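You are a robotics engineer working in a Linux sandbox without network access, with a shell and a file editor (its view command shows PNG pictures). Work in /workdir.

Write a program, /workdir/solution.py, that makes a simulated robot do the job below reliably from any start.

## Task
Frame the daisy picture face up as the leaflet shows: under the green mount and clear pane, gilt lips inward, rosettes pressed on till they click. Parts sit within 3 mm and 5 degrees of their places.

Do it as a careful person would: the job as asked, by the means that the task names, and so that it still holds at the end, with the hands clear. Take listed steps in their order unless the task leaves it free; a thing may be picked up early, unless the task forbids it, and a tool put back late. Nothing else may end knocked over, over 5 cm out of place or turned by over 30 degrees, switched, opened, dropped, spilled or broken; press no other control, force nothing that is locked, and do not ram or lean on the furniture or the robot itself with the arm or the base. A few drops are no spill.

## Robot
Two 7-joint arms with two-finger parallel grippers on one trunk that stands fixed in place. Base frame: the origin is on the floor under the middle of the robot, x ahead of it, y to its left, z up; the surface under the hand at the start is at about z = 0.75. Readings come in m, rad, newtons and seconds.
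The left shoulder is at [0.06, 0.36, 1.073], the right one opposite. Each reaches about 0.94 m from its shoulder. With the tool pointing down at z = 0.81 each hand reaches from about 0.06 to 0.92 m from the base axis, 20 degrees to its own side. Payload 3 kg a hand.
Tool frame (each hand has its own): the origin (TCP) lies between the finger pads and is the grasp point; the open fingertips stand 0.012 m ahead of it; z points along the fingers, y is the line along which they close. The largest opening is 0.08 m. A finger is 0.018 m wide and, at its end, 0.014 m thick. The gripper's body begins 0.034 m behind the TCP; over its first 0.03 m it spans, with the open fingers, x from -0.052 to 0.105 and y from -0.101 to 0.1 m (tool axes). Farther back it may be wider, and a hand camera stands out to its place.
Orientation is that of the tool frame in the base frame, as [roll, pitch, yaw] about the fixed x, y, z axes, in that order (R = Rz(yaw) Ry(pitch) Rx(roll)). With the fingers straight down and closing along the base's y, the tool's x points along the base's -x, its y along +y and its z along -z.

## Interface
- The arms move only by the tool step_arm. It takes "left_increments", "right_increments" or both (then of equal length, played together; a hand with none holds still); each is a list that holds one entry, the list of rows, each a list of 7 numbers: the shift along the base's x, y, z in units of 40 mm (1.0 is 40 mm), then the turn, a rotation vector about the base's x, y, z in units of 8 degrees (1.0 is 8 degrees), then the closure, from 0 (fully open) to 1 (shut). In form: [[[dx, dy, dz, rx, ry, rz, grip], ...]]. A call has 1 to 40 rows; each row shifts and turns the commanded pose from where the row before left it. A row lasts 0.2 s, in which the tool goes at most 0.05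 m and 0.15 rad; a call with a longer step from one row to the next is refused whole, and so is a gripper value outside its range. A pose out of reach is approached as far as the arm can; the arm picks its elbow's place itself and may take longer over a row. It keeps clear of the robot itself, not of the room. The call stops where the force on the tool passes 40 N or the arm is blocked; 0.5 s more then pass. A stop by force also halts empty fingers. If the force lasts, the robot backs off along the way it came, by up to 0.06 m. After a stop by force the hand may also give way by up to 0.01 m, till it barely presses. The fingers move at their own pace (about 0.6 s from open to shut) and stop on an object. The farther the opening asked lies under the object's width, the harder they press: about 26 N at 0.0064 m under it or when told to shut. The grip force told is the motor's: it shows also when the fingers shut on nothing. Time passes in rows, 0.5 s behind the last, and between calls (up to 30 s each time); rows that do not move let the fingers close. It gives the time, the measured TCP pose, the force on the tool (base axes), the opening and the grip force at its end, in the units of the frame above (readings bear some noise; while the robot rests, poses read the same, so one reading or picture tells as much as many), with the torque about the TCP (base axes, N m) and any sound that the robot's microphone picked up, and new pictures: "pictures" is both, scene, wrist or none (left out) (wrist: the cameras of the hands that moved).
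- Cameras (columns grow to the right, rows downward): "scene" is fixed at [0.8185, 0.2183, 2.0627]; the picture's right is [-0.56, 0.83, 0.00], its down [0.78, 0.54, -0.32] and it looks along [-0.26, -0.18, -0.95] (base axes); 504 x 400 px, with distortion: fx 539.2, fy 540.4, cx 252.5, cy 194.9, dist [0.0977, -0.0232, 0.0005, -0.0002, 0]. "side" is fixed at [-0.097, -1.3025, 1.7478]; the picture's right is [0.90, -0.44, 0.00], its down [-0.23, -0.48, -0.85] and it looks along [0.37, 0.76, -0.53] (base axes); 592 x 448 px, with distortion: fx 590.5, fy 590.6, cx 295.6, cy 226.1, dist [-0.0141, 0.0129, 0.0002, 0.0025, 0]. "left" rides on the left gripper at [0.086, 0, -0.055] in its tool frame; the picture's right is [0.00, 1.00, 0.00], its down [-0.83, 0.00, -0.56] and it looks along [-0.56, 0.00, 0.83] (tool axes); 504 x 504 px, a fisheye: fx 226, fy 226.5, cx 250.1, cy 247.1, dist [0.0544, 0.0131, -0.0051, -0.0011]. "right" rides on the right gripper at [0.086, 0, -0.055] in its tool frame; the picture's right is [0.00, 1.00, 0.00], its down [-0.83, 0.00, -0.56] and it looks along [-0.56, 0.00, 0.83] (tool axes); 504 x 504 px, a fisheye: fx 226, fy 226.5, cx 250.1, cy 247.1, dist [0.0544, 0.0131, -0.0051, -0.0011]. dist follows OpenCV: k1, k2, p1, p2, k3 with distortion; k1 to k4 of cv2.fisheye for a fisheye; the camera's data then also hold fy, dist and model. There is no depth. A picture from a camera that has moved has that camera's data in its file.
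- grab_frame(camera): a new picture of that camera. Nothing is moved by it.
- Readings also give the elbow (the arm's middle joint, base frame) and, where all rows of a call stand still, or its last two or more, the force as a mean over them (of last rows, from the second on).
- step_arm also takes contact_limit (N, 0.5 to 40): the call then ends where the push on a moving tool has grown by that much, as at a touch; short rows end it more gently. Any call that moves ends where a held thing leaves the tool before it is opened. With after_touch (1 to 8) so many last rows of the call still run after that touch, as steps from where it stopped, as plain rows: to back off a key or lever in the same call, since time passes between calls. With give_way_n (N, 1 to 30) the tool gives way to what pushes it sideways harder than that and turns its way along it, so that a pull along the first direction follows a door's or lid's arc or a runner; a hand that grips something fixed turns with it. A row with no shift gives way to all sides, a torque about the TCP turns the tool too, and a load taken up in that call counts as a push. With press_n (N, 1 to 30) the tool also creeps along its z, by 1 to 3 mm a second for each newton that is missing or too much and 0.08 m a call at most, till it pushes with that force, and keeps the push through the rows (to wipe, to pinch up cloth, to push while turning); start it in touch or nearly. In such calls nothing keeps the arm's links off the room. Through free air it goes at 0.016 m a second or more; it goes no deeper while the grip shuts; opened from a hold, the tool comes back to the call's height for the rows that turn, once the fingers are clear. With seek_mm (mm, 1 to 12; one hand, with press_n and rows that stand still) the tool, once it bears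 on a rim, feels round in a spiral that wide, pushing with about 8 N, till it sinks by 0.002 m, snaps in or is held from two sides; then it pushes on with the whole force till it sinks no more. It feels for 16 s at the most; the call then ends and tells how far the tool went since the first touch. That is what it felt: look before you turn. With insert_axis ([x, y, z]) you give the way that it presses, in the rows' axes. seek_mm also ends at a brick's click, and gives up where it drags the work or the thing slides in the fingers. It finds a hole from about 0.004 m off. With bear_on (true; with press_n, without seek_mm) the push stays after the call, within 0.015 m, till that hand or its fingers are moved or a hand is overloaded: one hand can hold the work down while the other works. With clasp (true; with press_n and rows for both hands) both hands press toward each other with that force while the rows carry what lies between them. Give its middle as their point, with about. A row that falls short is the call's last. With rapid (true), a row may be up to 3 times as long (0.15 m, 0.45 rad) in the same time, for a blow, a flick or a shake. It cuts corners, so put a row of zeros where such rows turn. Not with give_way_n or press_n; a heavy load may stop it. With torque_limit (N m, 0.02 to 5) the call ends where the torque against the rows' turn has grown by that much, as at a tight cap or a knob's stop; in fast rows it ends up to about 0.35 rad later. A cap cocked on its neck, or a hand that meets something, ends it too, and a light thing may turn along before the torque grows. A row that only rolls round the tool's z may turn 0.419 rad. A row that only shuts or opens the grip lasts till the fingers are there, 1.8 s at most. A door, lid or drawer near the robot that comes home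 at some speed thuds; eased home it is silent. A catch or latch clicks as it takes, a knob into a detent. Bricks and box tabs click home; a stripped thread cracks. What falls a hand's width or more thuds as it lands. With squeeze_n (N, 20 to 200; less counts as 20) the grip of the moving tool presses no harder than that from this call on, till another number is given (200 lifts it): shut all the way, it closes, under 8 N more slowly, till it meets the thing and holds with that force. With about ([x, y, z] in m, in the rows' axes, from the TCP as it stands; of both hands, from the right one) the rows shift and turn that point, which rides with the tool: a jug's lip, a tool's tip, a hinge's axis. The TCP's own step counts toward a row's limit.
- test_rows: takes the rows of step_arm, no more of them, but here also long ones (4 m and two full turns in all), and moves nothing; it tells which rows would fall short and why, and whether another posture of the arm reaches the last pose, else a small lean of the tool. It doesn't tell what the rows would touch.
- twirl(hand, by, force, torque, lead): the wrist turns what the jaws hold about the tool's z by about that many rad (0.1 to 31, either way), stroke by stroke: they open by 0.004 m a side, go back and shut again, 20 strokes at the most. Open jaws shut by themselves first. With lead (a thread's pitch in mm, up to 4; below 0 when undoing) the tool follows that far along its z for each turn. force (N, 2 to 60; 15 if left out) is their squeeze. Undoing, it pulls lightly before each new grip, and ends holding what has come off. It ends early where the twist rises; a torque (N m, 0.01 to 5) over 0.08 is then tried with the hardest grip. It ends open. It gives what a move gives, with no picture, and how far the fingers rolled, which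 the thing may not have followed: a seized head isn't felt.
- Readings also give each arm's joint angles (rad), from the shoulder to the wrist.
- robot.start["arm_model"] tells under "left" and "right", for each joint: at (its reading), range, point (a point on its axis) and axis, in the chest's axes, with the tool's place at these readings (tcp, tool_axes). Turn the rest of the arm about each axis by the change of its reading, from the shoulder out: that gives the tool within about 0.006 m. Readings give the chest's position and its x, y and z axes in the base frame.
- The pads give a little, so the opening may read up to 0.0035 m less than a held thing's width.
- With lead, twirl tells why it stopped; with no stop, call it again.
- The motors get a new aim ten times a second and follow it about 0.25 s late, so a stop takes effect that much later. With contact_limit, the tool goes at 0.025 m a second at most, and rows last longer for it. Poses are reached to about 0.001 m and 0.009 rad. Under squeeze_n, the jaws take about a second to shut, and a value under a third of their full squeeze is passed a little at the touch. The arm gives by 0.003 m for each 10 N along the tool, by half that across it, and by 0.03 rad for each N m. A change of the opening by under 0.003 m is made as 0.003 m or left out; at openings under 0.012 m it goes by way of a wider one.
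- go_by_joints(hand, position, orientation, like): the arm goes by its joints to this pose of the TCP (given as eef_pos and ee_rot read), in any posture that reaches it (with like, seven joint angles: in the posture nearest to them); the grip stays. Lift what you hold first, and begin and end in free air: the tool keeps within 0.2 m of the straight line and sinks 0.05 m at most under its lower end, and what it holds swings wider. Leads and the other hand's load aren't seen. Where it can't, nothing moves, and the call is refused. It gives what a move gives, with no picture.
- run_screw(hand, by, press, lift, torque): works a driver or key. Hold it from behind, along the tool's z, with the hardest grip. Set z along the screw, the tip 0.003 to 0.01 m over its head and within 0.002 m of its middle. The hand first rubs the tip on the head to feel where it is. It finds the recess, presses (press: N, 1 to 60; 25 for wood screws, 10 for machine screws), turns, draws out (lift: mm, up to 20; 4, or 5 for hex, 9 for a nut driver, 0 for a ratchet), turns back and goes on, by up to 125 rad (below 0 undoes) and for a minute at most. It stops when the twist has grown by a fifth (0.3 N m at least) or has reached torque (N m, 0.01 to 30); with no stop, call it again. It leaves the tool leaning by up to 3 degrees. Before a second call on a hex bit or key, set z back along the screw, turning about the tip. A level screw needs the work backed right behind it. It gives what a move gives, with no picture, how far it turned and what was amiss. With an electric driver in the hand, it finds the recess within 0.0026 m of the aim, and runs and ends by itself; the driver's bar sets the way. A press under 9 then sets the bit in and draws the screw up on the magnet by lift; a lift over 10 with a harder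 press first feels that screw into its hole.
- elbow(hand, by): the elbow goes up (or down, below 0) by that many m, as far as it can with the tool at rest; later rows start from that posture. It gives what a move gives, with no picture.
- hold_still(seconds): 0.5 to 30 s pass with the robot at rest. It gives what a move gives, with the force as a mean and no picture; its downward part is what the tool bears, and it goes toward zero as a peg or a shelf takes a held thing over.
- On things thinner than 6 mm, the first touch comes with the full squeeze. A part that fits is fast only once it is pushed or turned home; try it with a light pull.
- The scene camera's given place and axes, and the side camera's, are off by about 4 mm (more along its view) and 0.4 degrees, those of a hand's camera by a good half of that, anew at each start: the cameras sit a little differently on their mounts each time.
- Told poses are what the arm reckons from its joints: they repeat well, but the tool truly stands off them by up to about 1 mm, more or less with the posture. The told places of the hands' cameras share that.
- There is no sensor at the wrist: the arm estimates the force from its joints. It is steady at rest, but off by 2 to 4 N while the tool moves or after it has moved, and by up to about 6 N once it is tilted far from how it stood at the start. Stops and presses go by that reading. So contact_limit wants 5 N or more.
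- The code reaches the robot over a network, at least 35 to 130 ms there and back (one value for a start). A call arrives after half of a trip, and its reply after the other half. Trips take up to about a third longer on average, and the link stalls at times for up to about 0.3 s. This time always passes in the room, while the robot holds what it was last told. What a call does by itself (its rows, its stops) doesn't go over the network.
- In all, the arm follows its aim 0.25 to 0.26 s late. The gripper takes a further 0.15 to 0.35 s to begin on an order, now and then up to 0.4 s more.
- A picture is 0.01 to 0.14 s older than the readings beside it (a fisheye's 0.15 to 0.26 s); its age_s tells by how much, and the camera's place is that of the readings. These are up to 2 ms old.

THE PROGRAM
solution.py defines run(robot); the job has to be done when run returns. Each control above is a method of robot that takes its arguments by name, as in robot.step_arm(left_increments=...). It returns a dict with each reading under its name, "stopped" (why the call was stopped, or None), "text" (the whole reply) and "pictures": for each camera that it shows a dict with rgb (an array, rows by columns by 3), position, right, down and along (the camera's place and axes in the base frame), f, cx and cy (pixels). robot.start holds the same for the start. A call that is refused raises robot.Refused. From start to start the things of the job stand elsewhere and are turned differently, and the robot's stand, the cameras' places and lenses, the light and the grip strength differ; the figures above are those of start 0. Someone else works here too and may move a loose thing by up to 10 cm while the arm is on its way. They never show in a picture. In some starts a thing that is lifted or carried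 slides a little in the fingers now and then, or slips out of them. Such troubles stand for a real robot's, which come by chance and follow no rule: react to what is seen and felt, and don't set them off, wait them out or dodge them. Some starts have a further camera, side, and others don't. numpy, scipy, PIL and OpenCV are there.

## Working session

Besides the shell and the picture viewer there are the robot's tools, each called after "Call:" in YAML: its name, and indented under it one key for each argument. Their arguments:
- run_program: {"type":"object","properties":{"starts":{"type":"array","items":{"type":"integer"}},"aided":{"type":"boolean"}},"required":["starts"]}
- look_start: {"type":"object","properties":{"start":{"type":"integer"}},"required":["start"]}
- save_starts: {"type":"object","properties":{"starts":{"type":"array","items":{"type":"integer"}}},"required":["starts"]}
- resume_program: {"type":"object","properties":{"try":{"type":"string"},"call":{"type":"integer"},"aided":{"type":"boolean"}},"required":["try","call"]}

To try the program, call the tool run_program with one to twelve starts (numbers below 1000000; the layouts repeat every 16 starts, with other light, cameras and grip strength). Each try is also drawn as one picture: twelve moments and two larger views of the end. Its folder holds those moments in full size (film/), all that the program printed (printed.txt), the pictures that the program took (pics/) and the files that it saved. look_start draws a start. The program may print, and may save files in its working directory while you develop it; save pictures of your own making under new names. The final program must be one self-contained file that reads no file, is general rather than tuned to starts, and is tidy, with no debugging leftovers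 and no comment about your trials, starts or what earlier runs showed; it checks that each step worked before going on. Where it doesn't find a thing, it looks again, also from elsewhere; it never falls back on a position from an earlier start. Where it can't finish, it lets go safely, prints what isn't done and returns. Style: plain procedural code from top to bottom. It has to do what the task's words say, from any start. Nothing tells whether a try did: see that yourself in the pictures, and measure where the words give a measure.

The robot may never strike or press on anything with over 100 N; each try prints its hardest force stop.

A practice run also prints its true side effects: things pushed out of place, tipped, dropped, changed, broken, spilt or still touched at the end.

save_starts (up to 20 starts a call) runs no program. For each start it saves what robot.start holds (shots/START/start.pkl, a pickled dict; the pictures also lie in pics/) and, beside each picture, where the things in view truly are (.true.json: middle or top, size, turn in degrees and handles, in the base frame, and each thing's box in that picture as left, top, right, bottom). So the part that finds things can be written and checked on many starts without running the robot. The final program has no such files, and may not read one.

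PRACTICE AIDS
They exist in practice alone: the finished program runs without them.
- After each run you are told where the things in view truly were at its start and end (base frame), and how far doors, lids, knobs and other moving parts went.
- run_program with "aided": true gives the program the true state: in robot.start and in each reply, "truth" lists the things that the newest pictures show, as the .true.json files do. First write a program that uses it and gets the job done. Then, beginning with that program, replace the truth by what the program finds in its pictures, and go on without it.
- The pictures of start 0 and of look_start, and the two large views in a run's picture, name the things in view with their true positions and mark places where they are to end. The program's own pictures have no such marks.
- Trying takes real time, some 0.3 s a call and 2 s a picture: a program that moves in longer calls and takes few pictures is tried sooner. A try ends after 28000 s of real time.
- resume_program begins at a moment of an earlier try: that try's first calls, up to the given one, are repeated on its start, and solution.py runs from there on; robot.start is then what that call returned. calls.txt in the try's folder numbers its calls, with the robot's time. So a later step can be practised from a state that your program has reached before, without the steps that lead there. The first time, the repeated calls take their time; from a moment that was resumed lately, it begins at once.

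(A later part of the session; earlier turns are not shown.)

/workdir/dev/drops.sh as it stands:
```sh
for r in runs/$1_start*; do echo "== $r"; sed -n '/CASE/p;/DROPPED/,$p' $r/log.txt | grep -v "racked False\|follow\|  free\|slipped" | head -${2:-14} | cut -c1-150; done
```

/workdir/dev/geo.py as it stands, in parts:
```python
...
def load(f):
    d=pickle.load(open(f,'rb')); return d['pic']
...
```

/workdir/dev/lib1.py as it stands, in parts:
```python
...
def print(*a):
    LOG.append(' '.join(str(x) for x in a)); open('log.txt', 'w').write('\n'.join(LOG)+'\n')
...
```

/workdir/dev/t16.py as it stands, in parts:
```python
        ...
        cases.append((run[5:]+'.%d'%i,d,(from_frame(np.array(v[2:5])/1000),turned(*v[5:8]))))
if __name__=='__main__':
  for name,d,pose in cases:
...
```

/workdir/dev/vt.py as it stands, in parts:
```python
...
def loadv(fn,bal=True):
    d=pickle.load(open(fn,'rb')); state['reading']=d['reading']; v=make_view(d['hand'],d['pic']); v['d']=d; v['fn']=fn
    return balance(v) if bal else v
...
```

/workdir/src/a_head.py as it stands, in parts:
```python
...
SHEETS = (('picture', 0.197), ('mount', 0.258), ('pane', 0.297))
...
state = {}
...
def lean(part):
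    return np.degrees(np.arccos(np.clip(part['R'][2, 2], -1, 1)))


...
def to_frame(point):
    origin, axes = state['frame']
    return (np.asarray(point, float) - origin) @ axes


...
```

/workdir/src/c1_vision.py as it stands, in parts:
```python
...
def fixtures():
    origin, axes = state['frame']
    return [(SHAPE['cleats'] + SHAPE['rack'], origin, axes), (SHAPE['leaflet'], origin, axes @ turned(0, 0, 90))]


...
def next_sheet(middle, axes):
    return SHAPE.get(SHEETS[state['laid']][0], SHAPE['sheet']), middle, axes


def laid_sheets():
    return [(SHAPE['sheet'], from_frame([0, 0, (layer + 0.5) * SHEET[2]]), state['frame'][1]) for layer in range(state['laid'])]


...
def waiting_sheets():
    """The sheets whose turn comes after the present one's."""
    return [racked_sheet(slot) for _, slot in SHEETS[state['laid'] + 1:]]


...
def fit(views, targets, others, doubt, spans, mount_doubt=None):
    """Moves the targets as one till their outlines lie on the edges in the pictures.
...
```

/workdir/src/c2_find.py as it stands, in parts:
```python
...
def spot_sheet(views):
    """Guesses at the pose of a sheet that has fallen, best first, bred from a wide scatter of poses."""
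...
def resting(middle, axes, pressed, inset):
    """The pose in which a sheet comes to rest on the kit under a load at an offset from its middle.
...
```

Call:
resume_program:
  try: "021_start108"
  call: 260

```text
start 108: the program ran to its end; ended at 582 s after 55 calls; force stops 0; side effects: none; picture: runs/028_start108/film.png
truly, at the start (base frame, m): frame back middle [0.525, -0.08, 0.775], turned -90.0 degrees; finished daisy picture middle [0.515, 0.119, 0.851], turned 90.0 degrees; window mount middle [0.515, 0.174, 0.851], turned -90.0 degrees; acrylic pane middle [0.515, 0.219, 0.851], turned 90.0 degrees; long frame rail middle [0.645, -0.37, 0.769], turned 41.0 degrees; long frame rail middle [0.525, -0.315, 0.769], turned -90.0 degrees; short frame rail middle [0.456, -0.354, 0.769], turned 78.0 degrees; short frame rail middle [0.344, -0.314, 0.757], turned -90.0 degrees; corner rosette middle [0.391, 0.104, 0.768], turned -76.0 degrees; corner rosette middle [0.349, -0.037, 0.765], turned 59.0 degrees; corner rosette middle [0.359, -0.121, 0.768], turned -110.0 degrees; corner rosette middle [0.479, -0.22, 0.768], turned 52.0 degrees; leaflet middle [0.772, -0.08, 0.895], turned -90.0 degrees; framing drawing board middle [0.615, -0.08, 0.773], turned -90.0 degrees
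truly, at the end (base frame, m): frame back middle [0.525, -0.08, 0.775], turned -90.0 degrees; finished daisy picture middle [0.524, -0.08, 0.769], turned -90.0 degrees; window mount middle [0.524, -0.08, 0.771], turned -90.0 degrees; acrylic pane middle [0.524, -0.08, 0.773], turned -90.0 degrees; long frame rail middle [0.456, -0.08, 0.775], turned 90.0 degrees; long frame rail middle [0.594, -0.079, 0.775], turned -90.0 degrees; short frame rail middle [0.525, -0.168, 0.775], turned -180.0 degrees; short frame rail middle [0.525, 0.01, 0.775], turned 0.0 degrees; corner rosette middle [0.391, 0.104, 0.768], turned -76.0 degrees; corner rosette middle [0.349, -0.037, 0.765], turned 58.0 degrees; corner rosette middle [0.359, -0.121, 0.768], turned -110.0 degrees; corner rosette middle [0.479, -0.22, 0.768], turned 52.0 degrees; daisy card set middle [0.64, -0.757, 0.759], turned -93.0 degrees
 466.3    refused right [343.6, -389.5, 777.0] [180.   0.   0.] 8 (row 5: joint 3, 7 at its end (1 is at the shoulder); short by 0.007 m and 0.0 rad; 
 483.6 close left short rail [-181.7, -233.3, -11.0] yaw 90 lean 0 sh 0.97
 490.7    refused right [343.3, -390.1, 777.0] [180.   0.   0.] 8 (row 6: the arm would meet the robot's body; short by 0.035 m and 0.0 rad; another p
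 492.1 PLAN drag left short rail None [0.0, 30.0, 19.0] 180 0
 506.2    touch slide [0.3, -0.4, 9.8] [-1.5, 1.3, 2.6]
 530.0 close right short rail [-179.1, -301.9, -11.0] yaw 90 lean 0 sh 0.87
 530.0 PLAN put_on right short rail (0, 0.089, 0.007, 180) [-0.2, -40.5, 7.5] 90 90
 550.1   held [-40.7, 0.4, 8.8] vs plan [-0.2, 0.4, 1.8] [-0.6  1.2 -0. ]
 571.6   felt -0.2
```

```bash
cd /workdir && for r in runs/016_* runs/021_* ; do n=$(grep -c RAISE $r/log.txt); s=$(grep "sheet in hand" $r/log.txt | awk '{printf "%s%s%s ", $6,$7,""}'); echo "$r raises $n  inhand: $s"; [ $r != runs/021_start108 ] && grep "RAISE\|fallen\|plan " $r/log.txt | grep -v "vs plan" | head -12 | cut -c1-130; done
```

```text
runs/016_start100 raises 0  inhand: [-0.2,0.0, [-0.3,-0.7, [0.4,0.4, 
runs/016_start101 raises 1  inhand: [-0.1,-0.4, [0.3,-1.2, [0.6,-0.6, 
 320.1 RAISE look_at_part Setback('the long rail is not where it was seen')
runs/016_start102 raises 0  inhand: [0.8,-1.9, [1.0,-2.0, [1.9,-1.4, 
runs/016_start103 raises 0  inhand: [0.4,-2.7, [1.1,-2.5, [0.9,-2.0, 
runs/016_start104 raises 0  inhand: [-0.2,-0.6, [-0.8,-0.0, [0.4,-0.4, 
runs/016_start105 raises 0  inhand: [0.5,-0.6, [0.4,0.2, [0.0,-0.3, 
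runs/016_start106 raises 6  inhand: [-0.6,-0.5, [0.3,-0.9, [0.5,-0.7, 
 655.7 RAISE move Setback('the left hand did not reach its place')
 703.7 RAISE move Setback('the left hand did not reach its place')
 751.4 RAISE move Setback('the left hand did not reach its place')
 797.4 RAISE move Setback('the left hand did not reach its place')
 846.9 RAISE move Setback('the left hand did not reach its place')
 895.5 RAISE move Setback('the left hand did not reach its place')
runs/016_start107 raises 1  inhand: [0.3,0.1, [0.4,-0.4, [0.7,-0.8, 
 429.1 RAISE look_at_part Setback('the short rail is not where it was seen')
runs/021_start108 raises 13  inhand: [-1.2,-2.0, [-0.2,-1.6, [0.0,-1.5, 
runs/021_start109 raises 13  inhand: [-0.0,-0.4, [0.9,3.6, [0.1,-0.6, 
  84.9 RAISE move Setback('the part slipped out of the fingers')
 184.6 RAISE move Setback('the part slipped out of the fingers')
 266.1 RAISE next_step Setback('the mount does not lie flat in the pocket')
 301.8   fallen 0.87 0.60 [0.2, 3.2, 12.9] [-0.3  0.3  3.6]
 375.6   fallen 0.91 0.61 [-10.2, 7.4, 11.8] [-5.6  5.3 -0.6]
 432.2   fallen 0.90 0.61 [-15.7, 9.3, 11.8] [-9.5  5.5 -0.8]
 456.7    free take_fallen [0.0, 0.3, 0.0] [0.3, -0.7, 2.1]
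 458.9    TEXT take_fallen ['stopped in row 3 (right hand): the held thing left the tool; the commanded pose is now the measured o
 458.9 RAISE move Setback('the part slipped out of the fingers')
 492.4   fallen 0.96 0.54 [0.4, -0.4, 5.1] [ 0.8 -0.3 -0.1]
 492.4   fallen 0.95 0.54 [0.4, -0.4, 4.8] [ 0.8 -0.3 -0.2]
 492.4   fallen 0.96 0.54 [0.4, -0.4, 5.1] [ 0.8 -0.3 -0.1]
runs/021_start110 raises 1  inhand: [-0.0,-1.3, [-0.1,-0.8, [0.3,-0.4, 
 763.0 RAISE lay_down Setback('the left hand was stopped: stopped in row 1 (left hand): the force on the tool passed its limit at 
runs/021_start111 raises 0  inhand: [-0.2,-1.7, [0.8,-1.0, [-0.3,0.2, 
runs/021_start112 raises 1  inhand: [0.2,-0.9, [-0.0,-1.3, [-0.4,-0.8, 
 573.6 RAISE look_at_part Setback('the rosette is not where it was seen')
runs/021_start113 raises 2  inhand: [-0.4,-0.6, [-0.5,-0.4, [0.2,0.6, 
 487.4 RAISE put_on Setback('the right hand was stopped: stopped in row 1 (right hand): the force on the tool passed its limit at 
 651.1 RAISE put_on Setback('the fingers did not shut on the rosette')
runs/021_start114 raises 1  inhand: [-0.4,-2.0, [-0.2,-0.3, [-0.7,-0.0, 
 377.9 RAISE move Setback('the part slipped out of the fingers')
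runs/021_start115 raises 0  inhand: [0.2,-0.6, [-0.4,0.2, [-0.3,0.3, 
runs/021_start116 raises 1  inhand: [-0.3,-1.1, [0.4,-1.2, [0.2,-0.3, 
 387.4 RAISE move Setback('the part slipped out of the fingers')
runs/021_start117 raises 0  inhand: [-0.4,-1.8, [-0.2,-1.5, [-1.1,-0.6, 
runs/021_start118 raises 6  inhand: [-0.5,-0.7, [1.1,-2.7, [2.6,-0.8, [3.9,-18.1, [1.1,0.1, 
 149.4 RAISE move Setback('the part slipped out of the fingers')
 179.0   fallen 0.98 0.99 [-35.1, 202.7, 20.9] [  4.  -11.2   9.1]
 186.9 RAISE next_step Setback('there is no way to take the fallen sheet')
 242.2   fallen 0.97 0.99 [-35.1, 203.0, 20.6] [  4.  -10.9   9.2]
 304.3   fallen 0.91 0.99 [-45.5, 199.2, 13.3] [-0.   0.1 12.9]
 330.1    free take_fallen [-0.4, -0.5, -0.4] [-2.4, -0.6, -1.8]
 398.8 RAISE next_step Setback('the mount does not lie flat in the pocket')
 432.0   fallen 0.75 0.58 [-3.3, -0.6, 11.0] [-2.9  3.6  0.2]
 487.3   fallen 0.94 0.68 [-23.9, -0.8, 12.1] [-1.6  6.1 -0.6]
 512.0    free take_fallen [-0.4, -0.7, 0.3] [-1.5, -0.7, -0.4]
 514.4    TEXT take_fallen ['stopped in row 5 (right hand): the held thing left the tool; the commanded pose is now the measured o
 514.4 RAISE move Setback('the part slipped out of the fingers')
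runs/021_start122 raises 0  inhand: [-1.2,-1.0, [-0.3,-0.2, [-0.6,-0.5, 
```

```bash
cd /workdir && head -48 runs/021_start109/log.txt | grep -v "follow" | cut -c1-170; echo; grep -B6 -A12 "slipped" runs/021_start114/log.txt | cut -c1-170;  grep -B6 -A12 "slipped" runs/021_start116/log.txt | cut -c1-170; sed -n 8,60p runs/021_start118/log.txt | grep -v "follow\|  free" | cut -c1-170
```

```text
  29.8   felt 1.1
  29.8 frame right [576.2, 69.2, 768.9] -0.12 [0.0, 0.2, 0.1]
  66.0   felt -0.5
  66.0 frame left [575.3, 70.0, 768.6] 0.17 [-0.5, -1.0, 1.0]
  75.6 racked ([-10.0, 198.2, 83.0], np.float64(90.9))
  82.4    free take_from_rack [-0.0, -0.6, 0.2] [1.1, 0.1, 0.6]
  84.9    TEXT take_from_rack ['stopped in row 5 (left hand): the held thing left the tool; the commanded pose is now the measured one']
  84.9 RAISE move Setback('the part slipped out of the fingers')
 103.5 racked ([-9.7, 201.0, 83.0], np.float64(88.8))
 110.3    free take_from_rack [0.1, 0.3, -0.3] [0.4, 0.3, 0.2]
 123.8   sheet in hand 1.00 [-0.0, -0.4, 0.1] [-0.  -0.  -0.1] [2.1, -1.1, 0.3]
 130.4    free stand_in_pocket [-0.2, -0.7, 0.5] [3.0, -1.5, 0.9]
 156.3   felt 0.5
 163.8   felt 0.4
 172.4 racked ([-10.3, 253.1, 83.0], np.float64(86.7))
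 179.2    free take_from_rack [-0.5, 0.2, -0.2] [0.8, 0.8, 1.1]
 184.6    TEXT bring_to_pocket ['stopped in row 4 (left hand): the held thing left the tool; the commanded pose is now the measured one']
 184.6 RAISE move Setback('the part slipped out of the fingers')
 200.8 racked ([-10.8, 254.0, 83.0], np.float64(86.2))
 208.3    free take_from_rack [-0.6, -0.4, -0.5] [0.5, 0.5, -0.3]
 222.7   sheet in hand 0.67 [0.9, 3.6, -0.0] [-0.   0.  -0.1] [1.5, -0.9, 0.3]
 230.2    touch stand_in_pocket [0.2, 1.5, 1.4] [3.4, -2.0, 2.2]
 258.1   felt 6.8
 266.1   felt 9.4
 266.1 RAISE next_step Setback('the mount does not lie flat in the pocket')
 291.4 racked False
 301.8   fallen 0.87 0.60 [0.2, 3.2, 12.9] [-0.3  0.3  3.6]
 312.0   nudge left [-31.7, 32.0, 0.0] -90
 349.8    touch slide [-0.1, 0.2, 7.3] [-0.1, -1.3, 0.8]
 354.1    TEXT slide ['heard: thud']
 375.6   fallen 0.91 0.61 [-10.2, 7.4, 11.8] [-5.6  5.3 -0.6]
 387.7   nudge left [-24.9, 2.4, 0.0] 174
 405.7    touch slide [0.3, 1.4, 8.6] [2.0, 0.3, 0.8]
 432.2   fallen 0.90 0.61 [-15.7, 9.3, 11.8] [-9.5  5.5 -0.8]
 444.0   pinch right 90 [ 9.0e+01 -5.0e-02  1.0e+00  5.6e+01  1.2e-02] [ 81.   1. -28.]
 456.7    free take_fallen [0.0, 0.3, 0.0] [0.3, -0.7, 2.1]
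 458.1   jam 11.1 vs 19.0 [0.5, -0.3, 3.2]

 355.4   felt -0.0
 366.6 close right long rail [130.9, -276.4, 1.0] yaw -170 lean 0 sh 0.97
 366.6 PLAN put_on right long rail (-0.069, 0, 0.007, -90) [-9.9, -1.8, 7.5] 10 80
 372.2    free pick_up [-0.1, 0.1, 0.1] [1.7, -0.8, 2.4]
 375.5    free pick_up [-0.9, -0.0, -0.7] [2.2, -0.6, 0.3]
 377.9    TEXT pick_up ['stopped in row 4 (right hand): the held thing left the tool; the commanded pose is now the measured one']
 377.9 RAISE move Setback('the part slipped out of the fingers')
 387.0   follow [-1.1, -0.1, -0.0] 0.02 262
 390.1   follow [0.4, 0.5, -0.0] 0.00 289
 417.3 survey 
         long rail [132.2, -277.8, 1.0] yaw -170 lean 0 sh 0.85 
         short rail [-127.3, -293.8, 1.0] yaw 111 lean 0 sh 0.95 
         short rail [-56.4, -234.7, 1.0] yaw 90 lean 0 sh 0.87 
         rosette [-161.9, -21.2, -0.0] yaw 0 lean 0 sh 0.96 
         rosette [-129.7, 172.0, -0.0] yaw -0 lean 0 sh 0.95 
         rosette [49.6, -177.8, -0.0] yaw -0 lean 0 sh 0.94 
         rosette [-130.8, -89.1, -0.0] yaw 0 lean 0 sh 0.89
 433.3 close right long rail [131.7, -278.2, 1.0] yaw -170 lean 0 sh 0.97
 433.3 PLAN put_on right long rail (-0.069, 0, 0.007, -90) [-9.9, -1.7, 7.5] 10 81
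 362.4   felt 0.1
 374.9 close right long rail [-10.7, -261.2, 1.0] yaw -92 lean 0 sh 0.97
 374.9 PLAN put_on right long rail (0.069, 0, 0.007, 90) [-1.1, -30.2, 7.5] -92 -178
 379.6    free pick_up [0.4, 0.2, -0.9] [-0.1, -0.7, -0.6]
 383.1    free pick_up [0.4, -0.1, 0.2] [1.7, -0.8, 2.0]
 387.4    TEXT carry ['stopped in row 6 (right hand): the held thing left the tool; the commanded pose is now the measured one']
 387.4 RAISE move Setback('the part slipped out of the fingers')
 399.3   follow [-0.1, -0.1, -0.0] 0.03 264
 402.5   follow [0.1, 0.4, -0.0] 0.14 254
 429.0 survey 
         long rail [-1.6, -190.6, 1.0] yaw -92 lean 0 sh 0.96 
         short rail [-110.8, -234.6, 1.0] yaw 90 lean 0 sh 0.98 
         short rail [-61.9, -217.6, 1.0] yaw 103 lean 0 sh 0.91 
         rosette [-141.7, 20.2, -0.0] yaw 0 lean 0 sh 1.00 
         rosette [-176.8, -42.8, -4.0] yaw 180 lean 44 sh 1.00 
         rosette [-158.4, -240.7, -0.0] yaw 0 lean 0 sh 1.00 
         rosette [-115.2, 361.8, -12.0] yaw 0 lean 0 sh 0.97
 446.2 close right long rail [-2.2, -191.4, 0.4] yaw -92 lean 4 sh 0.91
 446.2 PLAN put_on right long rail (0.069, 0, 0.007, 90) [0.0, 0.0, 7.1] -92 -178
 121.7   felt 0.4
 129.2   felt 0.1
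 137.8 racked ([-11.5, 253.8, 83.0], np.float64(86.9))
 149.4    TEXT bring_to_pocket ['stopped in row 4 (left hand): the held thing left the tool; the commanded pose is now the measured one']
 149.4 RAISE move Setback('the part slipped out of the fingers')
 169.8 racked False
 179.0   fallen 0.98 0.99 [-35.1, 202.7, 20.9] [  4.  -11.2   9.1]
 186.9 RAISE next_step Setback('there is no way to take the fallen sheet')
 232.3 racked False
 242.2   fallen 0.97 0.99 [-35.1, 203.0, 20.6] [  4.  -10.9   9.2]
 250.4   nudge left [-44.9, -3.1, 0.0] -84
 279.1    touch slide [0.8, 0.1, 4.5] [-2.5, 0.3, 1.8]
 304.3   fallen 0.91 0.99 [-45.5, 199.2, 13.3] [-0.   0.1 12.9]
 316.3   pinch right 90 [9.0e+01 5.0e-02 1.0e+00 5.6e+01 1.8e-02] [ 90. -13. -34.]
 331.9   jam 9.0 vs 28.7 [-0.2, -1.0, 0.5]
 336.9   swung 2.0
 346.2   sheet in hand 0.82 [1.1, -2.7, -0.1] [-0.  0. -2.] [0.1, 0.2, 0.1]
 391.7   felt 1.6
 398.8   felt 12.3
 398.8 RAISE next_step Setback('the mount does not lie flat in the pocket')
 421.9 racked False
 432.0   fallen 0.75 0.58 [-3.3, -0.6, 11.0] [-2.9  3.6  0.2]
 441.5   nudge left [-25.0, 1.3, 0.0] 177
 460.4    touch slide [0.4, -0.5, 8.1] [-2.9, 0.8, 2.5]
 487.3   fallen 0.94 0.68 [-23.9, -0.8, 12.1] [-1.6  6.1 -0.6]
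 500.1   pinch right 90 [9.0e+01 0.0e+00 1.0e+00 5.6e+01 1.2e-02] [ 88.   1. -28.]
 513.2   jam 11.4 vs 19.0 [-1.4, -0.7, -0.2]
 514.4    TEXT take_fallen ['stopped in row 5 (right hand): the held thing left the tool; the commanded pose is now the measured one']
 514.4 RAISE move Setback('the part slipped out of the fingers')
 537.2 racked False
 548.0   fallen 0.94 0.62 [-3.5, -1.2, 11.5] [-1.5  2.4  0. ]
 557.2   nudge left [-25.0, 0.6, 0.0] -1
 571.6    touch slide [0.3, -0.6, 6.2] [-3.5, 0.6, 1.3]
```

```bash
cd /workdir && head -12 dev/t10.py; python3 - <<'E'
import glob,pickle
for run in sorted(glob.glob('runs/01[589]_*')+glob.glob('runs/02[0-3]_*')):
    fs=sorted(glob.glob(run+'/*_find_fallen_sheet.pkl')+glob.glob(run+'/*_DROP.pkl'))
    if fs: 
        d=pickle.load(open(fs[0],'rb')); print(run,len(fs),'truth' if d['truth'] else '',d['state']['laid'])
E
sh dev/drops.sh 020 9; ls dev/cases dev/taken
```

```text
exec(open('dev/vt.py').read()); exec(open('src/e_sheets.py').read())
def note(*a): print('   ',*a)
def mm(x): return np.round(np.asarray(x)*1000,1).tolist()
class R:
    def test_rows(self,**k): return {'text':''}
F=pickle.load(open('dev/fallen.pkl','rb'))
for run,pose in F.items():
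    d=pickle.load(open(sorted(glob.glob(run+'/*_DROP.pkl'))[-1],'rb')); state.update(d['state'],reading=d['reading'],robot=R(),failed=[])
    print(run[-7:],SHEETS[state['laid']][0],np.round(Rotation.from_matrix(pose[1]).as_euler('ZYX',degrees=True)),end=''); t0=time.time()
    P=list(islice(pinches(*pose),3)); print('      %.1fs'%(time.time()-t0), *['\n      %s %d %s %s'%(p['hand'],p['edge'],np.round([p['option'][0],*p['option'][1]],3),np.round(p['swing'][0][1])) for p in P])
if len(sys.argv)>1:
  OFF,BITE=map(float,sys.argv[1:3])
runs/015_start14 3 truth 1
runs/015_start15 3 truth 1
runs/015_start16 3 truth 1
runs/015_start17 3 truth 2
runs/015_start19 3 truth 2
runs/015_start20 3 truth 0
runs/015_start21 3 truth 2
runs/015_start23 3 truth 0
runs/015_start24 3 truth 2
runs/015_start27 3 truth 0
runs/015_start28 3 truth 0
runs/018_start15 9 truth 2
runs/018_start16 36 truth 2
runs/018_start19 48 truth 1
runs/018_start20 36 truth 1
runs/018_start23 3 truth 0
runs/018_start27 51 truth 0
runs/018_start28 42 truth 0
runs/019_start15 6 truth 0
runs/019_start16 3 truth 2
runs/019_start19 9 truth 1
runs/019_start20 9 truth 2
runs/019_start27 9 truth 1
runs/019_start28 12 truth 0
runs/020_start0 12  0
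runs/020_start1 9  2
runs/020_start12 3  1
runs/020_start13 27  0
runs/020_start14 6  2
runs/020_start15 12  1
runs/020_start2 15  0
runs/020_start3 3  1
runs/021_start109 15  1
runs/021_start118 27  1
runs/023_start0 3 truth 0
== runs/020_start0
   0.0 CASE [0.0, 20.0]
  94.2 DROPPED at [0.2, 28.9, 195.0] [  0.   0. -22.]
 122.5   fallen 1.00 1.00 [-0.5, 65.1, 12.9] [ 0.4 -0.4  7.8]
 132.9   pinch right 90 [9.0e+01 5.0e-02 1.0e+00 6.4e+01 1.2e-02] [ 90.  -8. -26.]
 152.6 RAISE next_step Setback('the fingers did not get hold of the fallen sheet')
 180.4   fallen 1.00 1.00 [16.2, 71.5, 13.5] [ 4.6 -7.6  2.7]
 190.5   nudge left [53.3, -45.4, -0.0] 5
 231.6    touch slide [0.3, -0.9, 13.0] [-0.1, 0.1, 2.3]
 249.7   fallen 1.00 1.00 [63.7, 31.9, 15.6] [ 4.9 -6.8  4.6]
== runs/020_start1
   0.0 CASE [2.0, 38.0]
 239.1 DROPPED at [3.9, 55.5, 120.2] [ -4.   0. -48.]
 265.2   fallen 0.67 0.54 [0.0, 15.4, 17.4] [ 1.  -1.5 -7.9]
 273.0   pinch left 0 [ 1.8e+02  0.0e+00 -1.0e+00  4.8e+01  1.8e-02] [ 1. -2. 34.]
 290.9 RAISE next_step Setback('the fingers did not get hold of the fallen sheet')
 315.5   fallen 0.69 0.57 [-0.8, 26.3, 29.5] [ 1.3 -4.2 -5. ]
 323.4   pinch left 0 [1.8e+02 0.0e+00 1.0e+00 4.8e+01 1.8e-02] [-179.    4.  -37.]
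 343.2 RAISE next_step Setback('the fingers did not get hold of the fallen sheet')
 369.9   fallen 0.91 0.58 [0.1, 15.0, 9.5] [ 0.1 -0.   3.6]
== runs/020_start12
   0.0 CASE [1.0, 9.0]
 159.3 DROPPED at [-11.4, 248.2, 194.3] [  0.   0. -15.]
 185.0   fallen 0.96 0.78 [-10.3, 259.1, 98.3] [-0.1  0.1 55.6]
 195.4   pinch left 90 [ 9.0e+01  0.0e+00 -1.0e+00  3.2e+01  1.8e-02] [-90.  56.  58.]
 209.6   jam 7.1 vs 13.2 [7.8, -3.4, 2.8]
 213.0   swung 2.1
 225.1   sheet in hand 0.94 [-4.1, -2.5, -0.1] [ 0.   0.  -0.8] [1.0, 0.1, 0.1]
 261.4   felt 0.0
 268.8   felt 0.0
== runs/020_start13
   0.0 CASE [0.0, 12.0]
  90.7 DROPPED at [-8.9, 180.7, 196.1] [ -0.  -0. -22.]
 116.9   fallen 0.92 0.86 [4.8, 186.2, 39.3] [-8.2 -0.2 31.9]
 126.6   nudge left [-24.7, 3.6, 0.0] 82
 139.6    touch slide [0.3, -0.5, 16.5] [0.0, 0.1, 0.5]
 156.8   fallen 0.91 0.71 [-7.3, 190.7, 39.7] [-11.   -0.1  32.2]
 168.6   nudge left [-24.5, 4.8, 0.0] 79
 181.0    touch slide [0.1, -1.0, 16.2] [0.1, 0.0, 0.2]
 198.5   fallen 0.88 0.71 [-10.1, 194.5, 40.4] [-15.5  -0.1  32.8]
== runs/020_start14
   0.0 CASE [2.0, 30.0]
 227.0 DROPPED at [-0.9, 41.8, 170.1] [  0.  -0. -33.]
 253.2   fallen 0.73 0.61 [1.0, 13.4, 20.1] [-0.3 -0.2  2.2]
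 260.8   pinch right 90 [9.0e+01 5.0e-02 1.0e+00 6.4e+01 1.2e-02] [ 90.  -2. -26.]
 279.0 RAISE next_step Setback('the fingers did not get hold of the fallen sheet')
 303.2   fallen 0.78 0.64 [27.2, 16.9, 16.1] [ 5.9 -1.7  5.1]
 311.5 RAISE next_step ValueError('need at least one array to concatenate')
== runs/020_start15
   0.0 CASE [1.0, 24.0]
 159.9 DROPPED at [-0.1, 32.2, 187.8] [  0.  -0. -24.]
 186.2   fallen 0.95 0.85 [20.6, 54.0, 11.7] [-7.2 -3.6  3. ]
 196.9   nudge left [19.7, 15.3, 0.0] -97
 221.2    touch slide [-0.2, -1.2, 7.5] [-1.6, 0.5, 1.7]
 238.8   fallen 1.00 0.94 [41.0, 67.4, 3.3] [-9.   0.4 -1. ]
 250.9 RAISE next_step Setback('there is no way to take the fallen sheet')
 300.4   fallen 1.00 0.94 [41.1, 67.3, 2.9] [-9.   0.4 -1. ]
 310.1 RAISE next_step Setback('there is no way to take the fallen sheet')
== runs/020_start2
   0.0 CASE [0.0, 26.0]
  93.0 DROPPED at [-2.4, 42.6, 168.0] [  0.  -0. -35.]
 119.3   fallen 1.00 0.98 [7.5, 24.9, 12.4] [-4.  -7.3  2.1]
 128.7   nudge left [44.9, -3.1, -0.0] 356
 166.2    touch slide [0.6, 0.4, 13.0] [1.3, 0.1, 2.7]
 183.2   fallen 1.00 1.00 [47.2, 21.3, 13.8] [-3.7 -4.1  5.5]
 192.4   nudge left [-33.8, -29.7, -0.0] -93
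 223.8    touch slide [0.1, -0.9, 13.0] [0.5, 0.5, 1.9]
 243.0   fallen 0.99 1.00 [22.1, 4.6, 12.2] [ 0.4 -2.6  5.1]
== runs/020_start3
   0.0 CASE [1.0, 32.0]
dev/cases:

dev/taken:
30_0_20
31_0_26
32_1_24
33_1_32
34_2_30
35_2_38
36_0_12
37_1_9
```

```bash
cd /workdir && nproc && cat > dev/t20.py <<'E'
# the fallen-sheet finder on all recorded sets of pictures
exec(open('dev/vt.py').read())
import multiprocessing as mp,copy,os
def sets():
    out=[]
    for run in sorted(glob.glob('runs/01[589]_*')+glob.glob('runs/02[01]_*')+sum((glob.glob('runs/%s_*'%a) for a in sys.argv[1:]),[])):
        fs=sorted(glob.glob(run+'/*_find_fallen_sheet.pkl')+glob.glob(run+'/*_DROP.pkl')); groups=[]; last=None
        for f in fs:
            n=int(f.split('/')[-1][:3])
            if last is None or n!=last+1: groups.append([])
            groups[-1].append(f); last=n
        seen=[]
        for g in groups:
            ds=[pickle.load(open(f,'rb')) for f in g[:3]]; name=SHEETS[ds[0]['state']['laid']][0]
            t=[t for d in ds for t in d['truth'] or [] if name in t['name']]
            if t and any(np.abs(np.subtract(t[0]['centre'],s)).max()<0.002 for s in seen): continue
            if t: seen.append(t[0]['centre'])
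            out.append((g[:3],t[0] if t else None))
    return out
def one(a):
    g,t=a; d=pickle.load(open(g[-1],'rb')); state.update(copy.deepcopy(d['state'])); vs=[loadv(f) for f in g]; t0=time.time()
    name=SHEETS[state['laid']][0]; G=spot_sheet(vs)
    others=[o for _,o,_ in laid_sheets()+waiting_sheets()]; R=[]
    for k,(m,a) in enumerate(G[:8]):
        for j,pose in enumerate([(m,a),resting(m,a,np.zeros(3),0.0015)[0]]):
            p,sh=fit(vs,[next_sheet(*pose)],fixtures(),(0.005,0.005,0.005,3,3,3),(6,3,2))
            R.append((sh,k,j,p,any(np.linalg.norm(p[0]-o)<0.005 for o in others)))
    def show(r):
        rest=resting(*r[3],np.zeros(3),0.0015)[0]
        return '%.2f (%d,%d) %s %s rest %.0f %.0f'%(r[0],r[1],r[2],np.round(to_frame(r[3][0])*1e3),np.round(Rotation.from_matrix(r[3][1]).as_euler('ZYX',degrees=True)),(rest[0]-r[3][0])[2]*1e3,np.degrees(np.arccos(min(1,rest[1][:,2]@r[3][1][:,2]))))+(' ERR %.0f %.0f'%(np.linalg.norm(r[3][0]-t['centre'])*1e3,lean({'R':r[3][1]})-min(t['tilt'],180-t['tilt'])) if t else '')
    N=[r for r in R if not r[4]]
    s='%s %s %s %.0fs '%(g[0][5:].split('/')[0],g[0].split('/')[-1][:3],name,time.time()-t0)
    if t and np.linalg.norm(to_frame(t['centre'])[:2])<0.003 and t['tilt']<1: s+='INPOCKET '
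    if N:
        b=max(N,key=lambda r:r[0]); s+=show(b)
        if b[0]-N[0][0]>0.05: s+='\n        first '+show(N[0])
    return s
if __name__=='__main__':
    with mp.Pool(os.cpu_count()) as P:
        for s in P.imap(one,sets()): print(s)
E
OMP_NUM_THREADS=1 python3 dev/t20.py
```

```text
2
015_start14 012 mount 8s 0.89 (2,0) [ -9. 275. 104.] [ 0.  0. 65.] rest -76 65 ERR 0 0
015_start15 012 mount 7s 0.88 (6,0) [ 12. 194.  20.] [ 0.  9. 10.] rest 1 2 ERR 1 -0
015_start16 012 mount 8s 0.90 (1,0) [-12. 252.  89.] [-0. -0. 52.] rest -61 52 ERR 1 -0
015_start17 015 pane 5s 0.94 (3,1) [ -6. 191.  30.] [-0. -1. -1.] rest -2 1 ERR 2 1
015_start19 015 pane 5s 0.90 (3,1) [-10. 385.   9.] [ -0.  -0. -17.] rest -1 0 ERR 3 0
015_start20 009 picture 7s 0.89 (6,0) [-11. 227. 104.] [-0. -0. 64.] rest -76 64 ERR 1 0
015_start21 015 pane 4s 0.95 (0,0) [-23. 347.  15.] [ 11.   4. -20.] rest 1 1 ERR 2 0
015_start23 009 picture 7s 0.92 (5,0) [  8. 186.  40.] [-9. -0. 32.] rest -12 32 ERR 2 0
015_start24 015 pane 5s 0.82 (5,0) [ -2. 399. -11.] [ 0.  0. -5.] rest 17 11 ERR 1 -0
015_start27 009 picture 6s 0.98 (0,0) [-10. 133.  24.] [-6.  7. 10.] rest -1 1 ERR 1 -0
015_start28 009 picture 7s 0.90 (4,0) [-10. 181.  38.] [-0. -0. 31.] rest -11 11 ERR 1 -0
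018_start15 024 pane 5s 0.90 (2,1) [ -8. 183.  26.] [-1.  0. 16.] rest 2 16 ERR 1 -1
018_start15 033 pane 5s 0.93 (0,0) [ -8. 179.  25.] [-2.  0. 16.] rest 2 1 ERR 1 -0
018_start16 018 pane 5s 0.88 (4,1) [  7. 386.   6.] [ -5.  -0. -17.] rest 1 0 ERR 1 -0
018_start16 024 pane 5s 0.91 (0,0) [  7. 388.   6.] [ -5.   0. -17.] rest 1 0 ERR 1 1
018_start16 030 pane 5s 0.88 (1,0) [ 15. 393.   6.] [ -9.  -0. -16.] rest 1 0 ERR 1 0
018_start16 036 pane 5s 0.90 (3,1) [ 20. 401. -11.] [-3. -0. -4.] rest 0 0 ERR 1 -0
018_start19 015 mount 7s 0.86 (3,0) [  5. 193.  21.] [ 2.  9. 11.] rest -0 1 ERR 1 0
018_start19 021 mount 7s 0.88 (1,0) [  9. 196.  20.] [ 5.  9. 11.] rest 1 1 ERR 1 0
018_start19 027 mount 7s 0.87 (5,0) [ 12. 197.  20.] [ 7.  9. 11.] rest 1 1 ERR 1 0
018_start19 033 mount 7s 0.87 (6,1) [ 12. 202.  21.] [13.  8. 12.] rest 0 1 ERR 1 0
018_start19 039 mount 7s 0.86 (6,1) [ 13. 203.  21.] [14.  8. 12.] rest 0 1 ERR 1 0
018_start19 045 mount 7s 0.86 (6,1) [ 33. 207.  14.] [14.  0. 13.] rest 2 5 ERR 1 -0
018_start19 060 mount 7s 0.82 (5,0) [ 14. 186.  14.] [-3.  0. 13.] rest 7 10 ERR 0 -0
018_start19 066 mount 7s 0.87 (6,0) [ 19. 188.  14.] [-1. -0. 13.] rest 6 10 ERR 0 -0
018_start19 081 mount 8s 0.87 (4,0) [ 14. 168.  15.] [-1.  1. 12.] rest 11 10 ERR 2 -1
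018_start19 087 mount 8s 0.90 (0,0) [ 17. 168.  15.] [ 1.  1. 12.] rest 11 10 ERR 2 -1
018_start19 093 mount 8s 0.88 (7,0) [ 19. 170.  15.] [ 3.  1. 13.] rest 11 10 ERR 2 -0
018_start20 015 mount 8s 0.85 (1,0) [-12. 259.  99.] [ 0.  0. 56.] rest -71 56 ERR 1 0
018_start23 012 picture 7s 0.90 (7,0) [-10. 228. 104.] [ 0. -0. 65.] rest -76 65 ERR 1 -0
018_start27 012 picture 6s 0.96 (1,1) [ 12. 119.  22.] [-6. -4. 11.] rest -1 0 ERR 1 0
018_start27 018 picture 6s 0.97 (0,0) [ 27. 117.  21.] [-6. -6.  8.] rest -1 1 ERR 2 0
018_start27 024 picture 6s 0.96 (0,1) [ 34. 117.  21.] [-4. -7.  8.] rest -0 1 ERR 1 0
018_start27 030 picture 6s 0.97 (0,0) [ 40. 115.  22.] [-6. -7.  8.] rest -0 1 ERR 1 -0
018_start27 060 picture 6s 0.96 (0,0) [ 30. 114.  20.] [-16.  -5.   9.] rest -0 1 ERR 1 0
018_start27 066 picture 6s 0.95 (0,0) [ 43. 106.  21.] [-19.  -4.   9.] rest -0 1 ERR 1 0
018_start27 081 picture 6s 0.96 (2,0) [16. 99. 15.] [-18.  -9.  -6.] rest 2 16 ERR 2 -0
018_start28 012 picture 7s 0.89 (2,0) [ -9. 181.  38.] [ 0.  0. 31.] rest -10 11 ERR 1 -0
018_start28 024 picture 7s 0.89 (1,0) [ -7. 181.  38.] [-0.  0. 31.] rest -11 6 ERR 1 -0
018_start28 042 picture 7s 0.90 (5,0) [ -5. 181.  38.] [-0.  0. 31.] rest -11 6 ERR 1 -0
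018_start28 051 picture 7s 0.93 (0,0) [-26. 182.  38.] [ 1.  1. 31.] rest -10 7 ERR 1 0
018_start28 057 picture 7s 0.93 (2,0) [-24. 182.  38.] [ 0.  1. 31.] rest -11 7 ERR 1 0
018_start28 084 picture 7s 0.96 (4,0) [-44. 181.  38.] [ 0.  1. 31.] rest -11 7 ERR 1 0
019_start15 012 picture 7s 0.94 (7,0) [  5. 185.  39.] [-6. -0. 31.] rest -11 31 ERR 1 0
019_start15 018 picture 6s 0.98 (0,0) [-10. 142.  24.] [-21.  11.   8.] rest 1 10 ERR 1 0
019_start16 018 pane 4s 0.93 (0,0) [  8. 391.   6.] [ -6.  -0. -16.] rest 1 0 ERR 2 0
019_start19 015 mount 8s 0.88 (1,0) [-10. 259.  98.] [ 0.  0. 57.] rest -70 57 ERR 1 -0
019_start20 018 pane 5s 0.80 (7,0) [-33. 187.  29.] [ 1. -0. 17.] rest -1 17 ERR 2 -0
019_start20 025 pane 5s INPOCKET 
019_start27 015 mount 7s 0.86 (0,1) [-30. 194.  20.] [  5. -10.  10.] rest 0 1 ERR 2 0
019_start27 021 mount 7s 0.81 (6,1) [-99. 174.  14.] [  4. -16.   0.] rest -0 1 ERR 1 -1
019_start27 028 mount 8s 0.83 (3,1) [-17.  47.  13.] [68. -5.  3.] rest 2 1 ERR 2 -0
019_start28 012 picture 6s 0.97 (5,1) [ 15. 114.  18.] [-13.  -5.   8.] rest 0 1 ERR 1 0
020_start0 012 picture 7s 1.00 (0,0) [-1. 65. 13.] [ 0. -0.  8.] rest -1 0
020_start0 018 picture 6s 1.00 (0,0) [16. 72. 14.] [ 5. -8.  3.] rest -0 0
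020_start0 027 picture 6s 1.00 (0,0) [60.  6. 14.] [-5. -4.  5.] rest -1 1
020_start1 019 pane 5s 0.94 (2,0) [-0. 18.  9.] [ 0. -0.  5.] rest 1 2
        first 0.67 (0,0) [ 0. 15. 17.] [ 1. -2. -8.] rest -7 12
020_start1 025 pane 6s 0.95 (6,1) [ 0. 17.  9.] [ 0. -0.  5.] rest 1 2
        first 0.69 (0,0) [-1. 26. 29.] [ 1. -4. -5.] rest -19 10
020_start1 031 pane 5s 0.95 (5,1) [ 0. 18.  9.] [ 0. -0.  5.] rest 1 2
020_start12 015 mount 8s 0.87 (1,0) [-10. 259.  98.] [-0. -0. 56.] rest -70 56
020_start13 012 picture 7s 0.92 (4,0) [  5. 186.  39.] [-8. -0. 32.] rest -11 32
020_start13 027 picture 8s 0.88 (6,0) [-10. 194.  41.] [-15.  -0.  33.] rest -13 33
020_start13 042 picture 8s 0.88 (1,0) [-29. 182.  41.] [-14.  -0.  33.] rest -13 17
020_start14 018 pane 6s 0.83 (2,1) [13. 14. 12.] [ 0. -1.  7.] rest 2 2
        first 0.73 (0,0) [ 1. 13. 20.] [-0. -0.  2.] rest -10 2
020_start14 024 pane 6s 0.79 (3,0) [27. 17. 16.] [ 6. -2.  5.] rest -2 1
020_start15 015 mount 8s 0.92 (7,0) [21. 53. 11.] [-7. -3.  3.] rest -0 1
020_start15 024 mount 8s 0.91 (0,0) [41. 67.  2.] [-9.  1. -1.] rest 0 0
020_start15 030 mount 8s 0.91 (5,0) [41. 67.  2.] [-9.  0. -0.] rest 0 0
020_start2 012 picture 7s 1.00 (0,0) [ 7. 25. 12.] [-4. -7.  2.] rest -1 0
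020_start2 024 picture 7s 1.00 (0,0) [22.  4. 12.] [ 0. -3.  5.] rest -4 2
020_start2 030 picture 8s 1.00 (1,0) [22.  5. 13.] [ 0. -3.  5.] rest -1 1
020_start3 015 mount 9s 0.90 (6,0) [ -6. 171.  99.] [  1.  -0. -69.] rest -82 99
021_start109 024 mount 10s 0.80 (0,1) [ 1.  3. 10.] [-0. -1.  5.] rest -1 1
021_start109 029 mount 9s 0.84 (6,1) [-10.   6.  11.] [-6.  6.  0.] rest -1 0
021_start109 034 mount 9s 0.85 (4,1) [-15.   9.  10.] [-9.  6.  0.] rest -1 0
021_start109 042 mount 9s 0.86 (6,1) [ 1. -1.  6.] [ 1.  1. -0.] rest -3 1
021_start118 017 mount 9s 0.87 (0,0) [-35. 203.  21.] [  4. -11.   9.] rest 0 1
021_start118 025 mount 9s 0.86 (0,0) [-35. 203.  20.] [  4. -11.   9.] rest 0 1
021_start118 030 mount 9s 0.85 (0,1) [-46. 199.  13.] [-0. -0. 13.] rest 6 11
021_start118 039 mount 10s 0.78 (1,1) [-3. -1.  9.] [-3.  5.  1.] rest -0 7
021_start118 044 mount 9s 0.93 (1,1) [-24.  -2.   9.] [-1.  7.  1.] rest 1 1
021_start118 052 mount 10s 0.86 (6,0) [-3. -2. 10.] [-2.  4.  0.] rest -1 1
021_start118 057 mount 9s 0.93 (5,1) [-25.  -3.  10.] [-1.  7.  1.] rest 1 1
021_start118 070 pane 6s 
```

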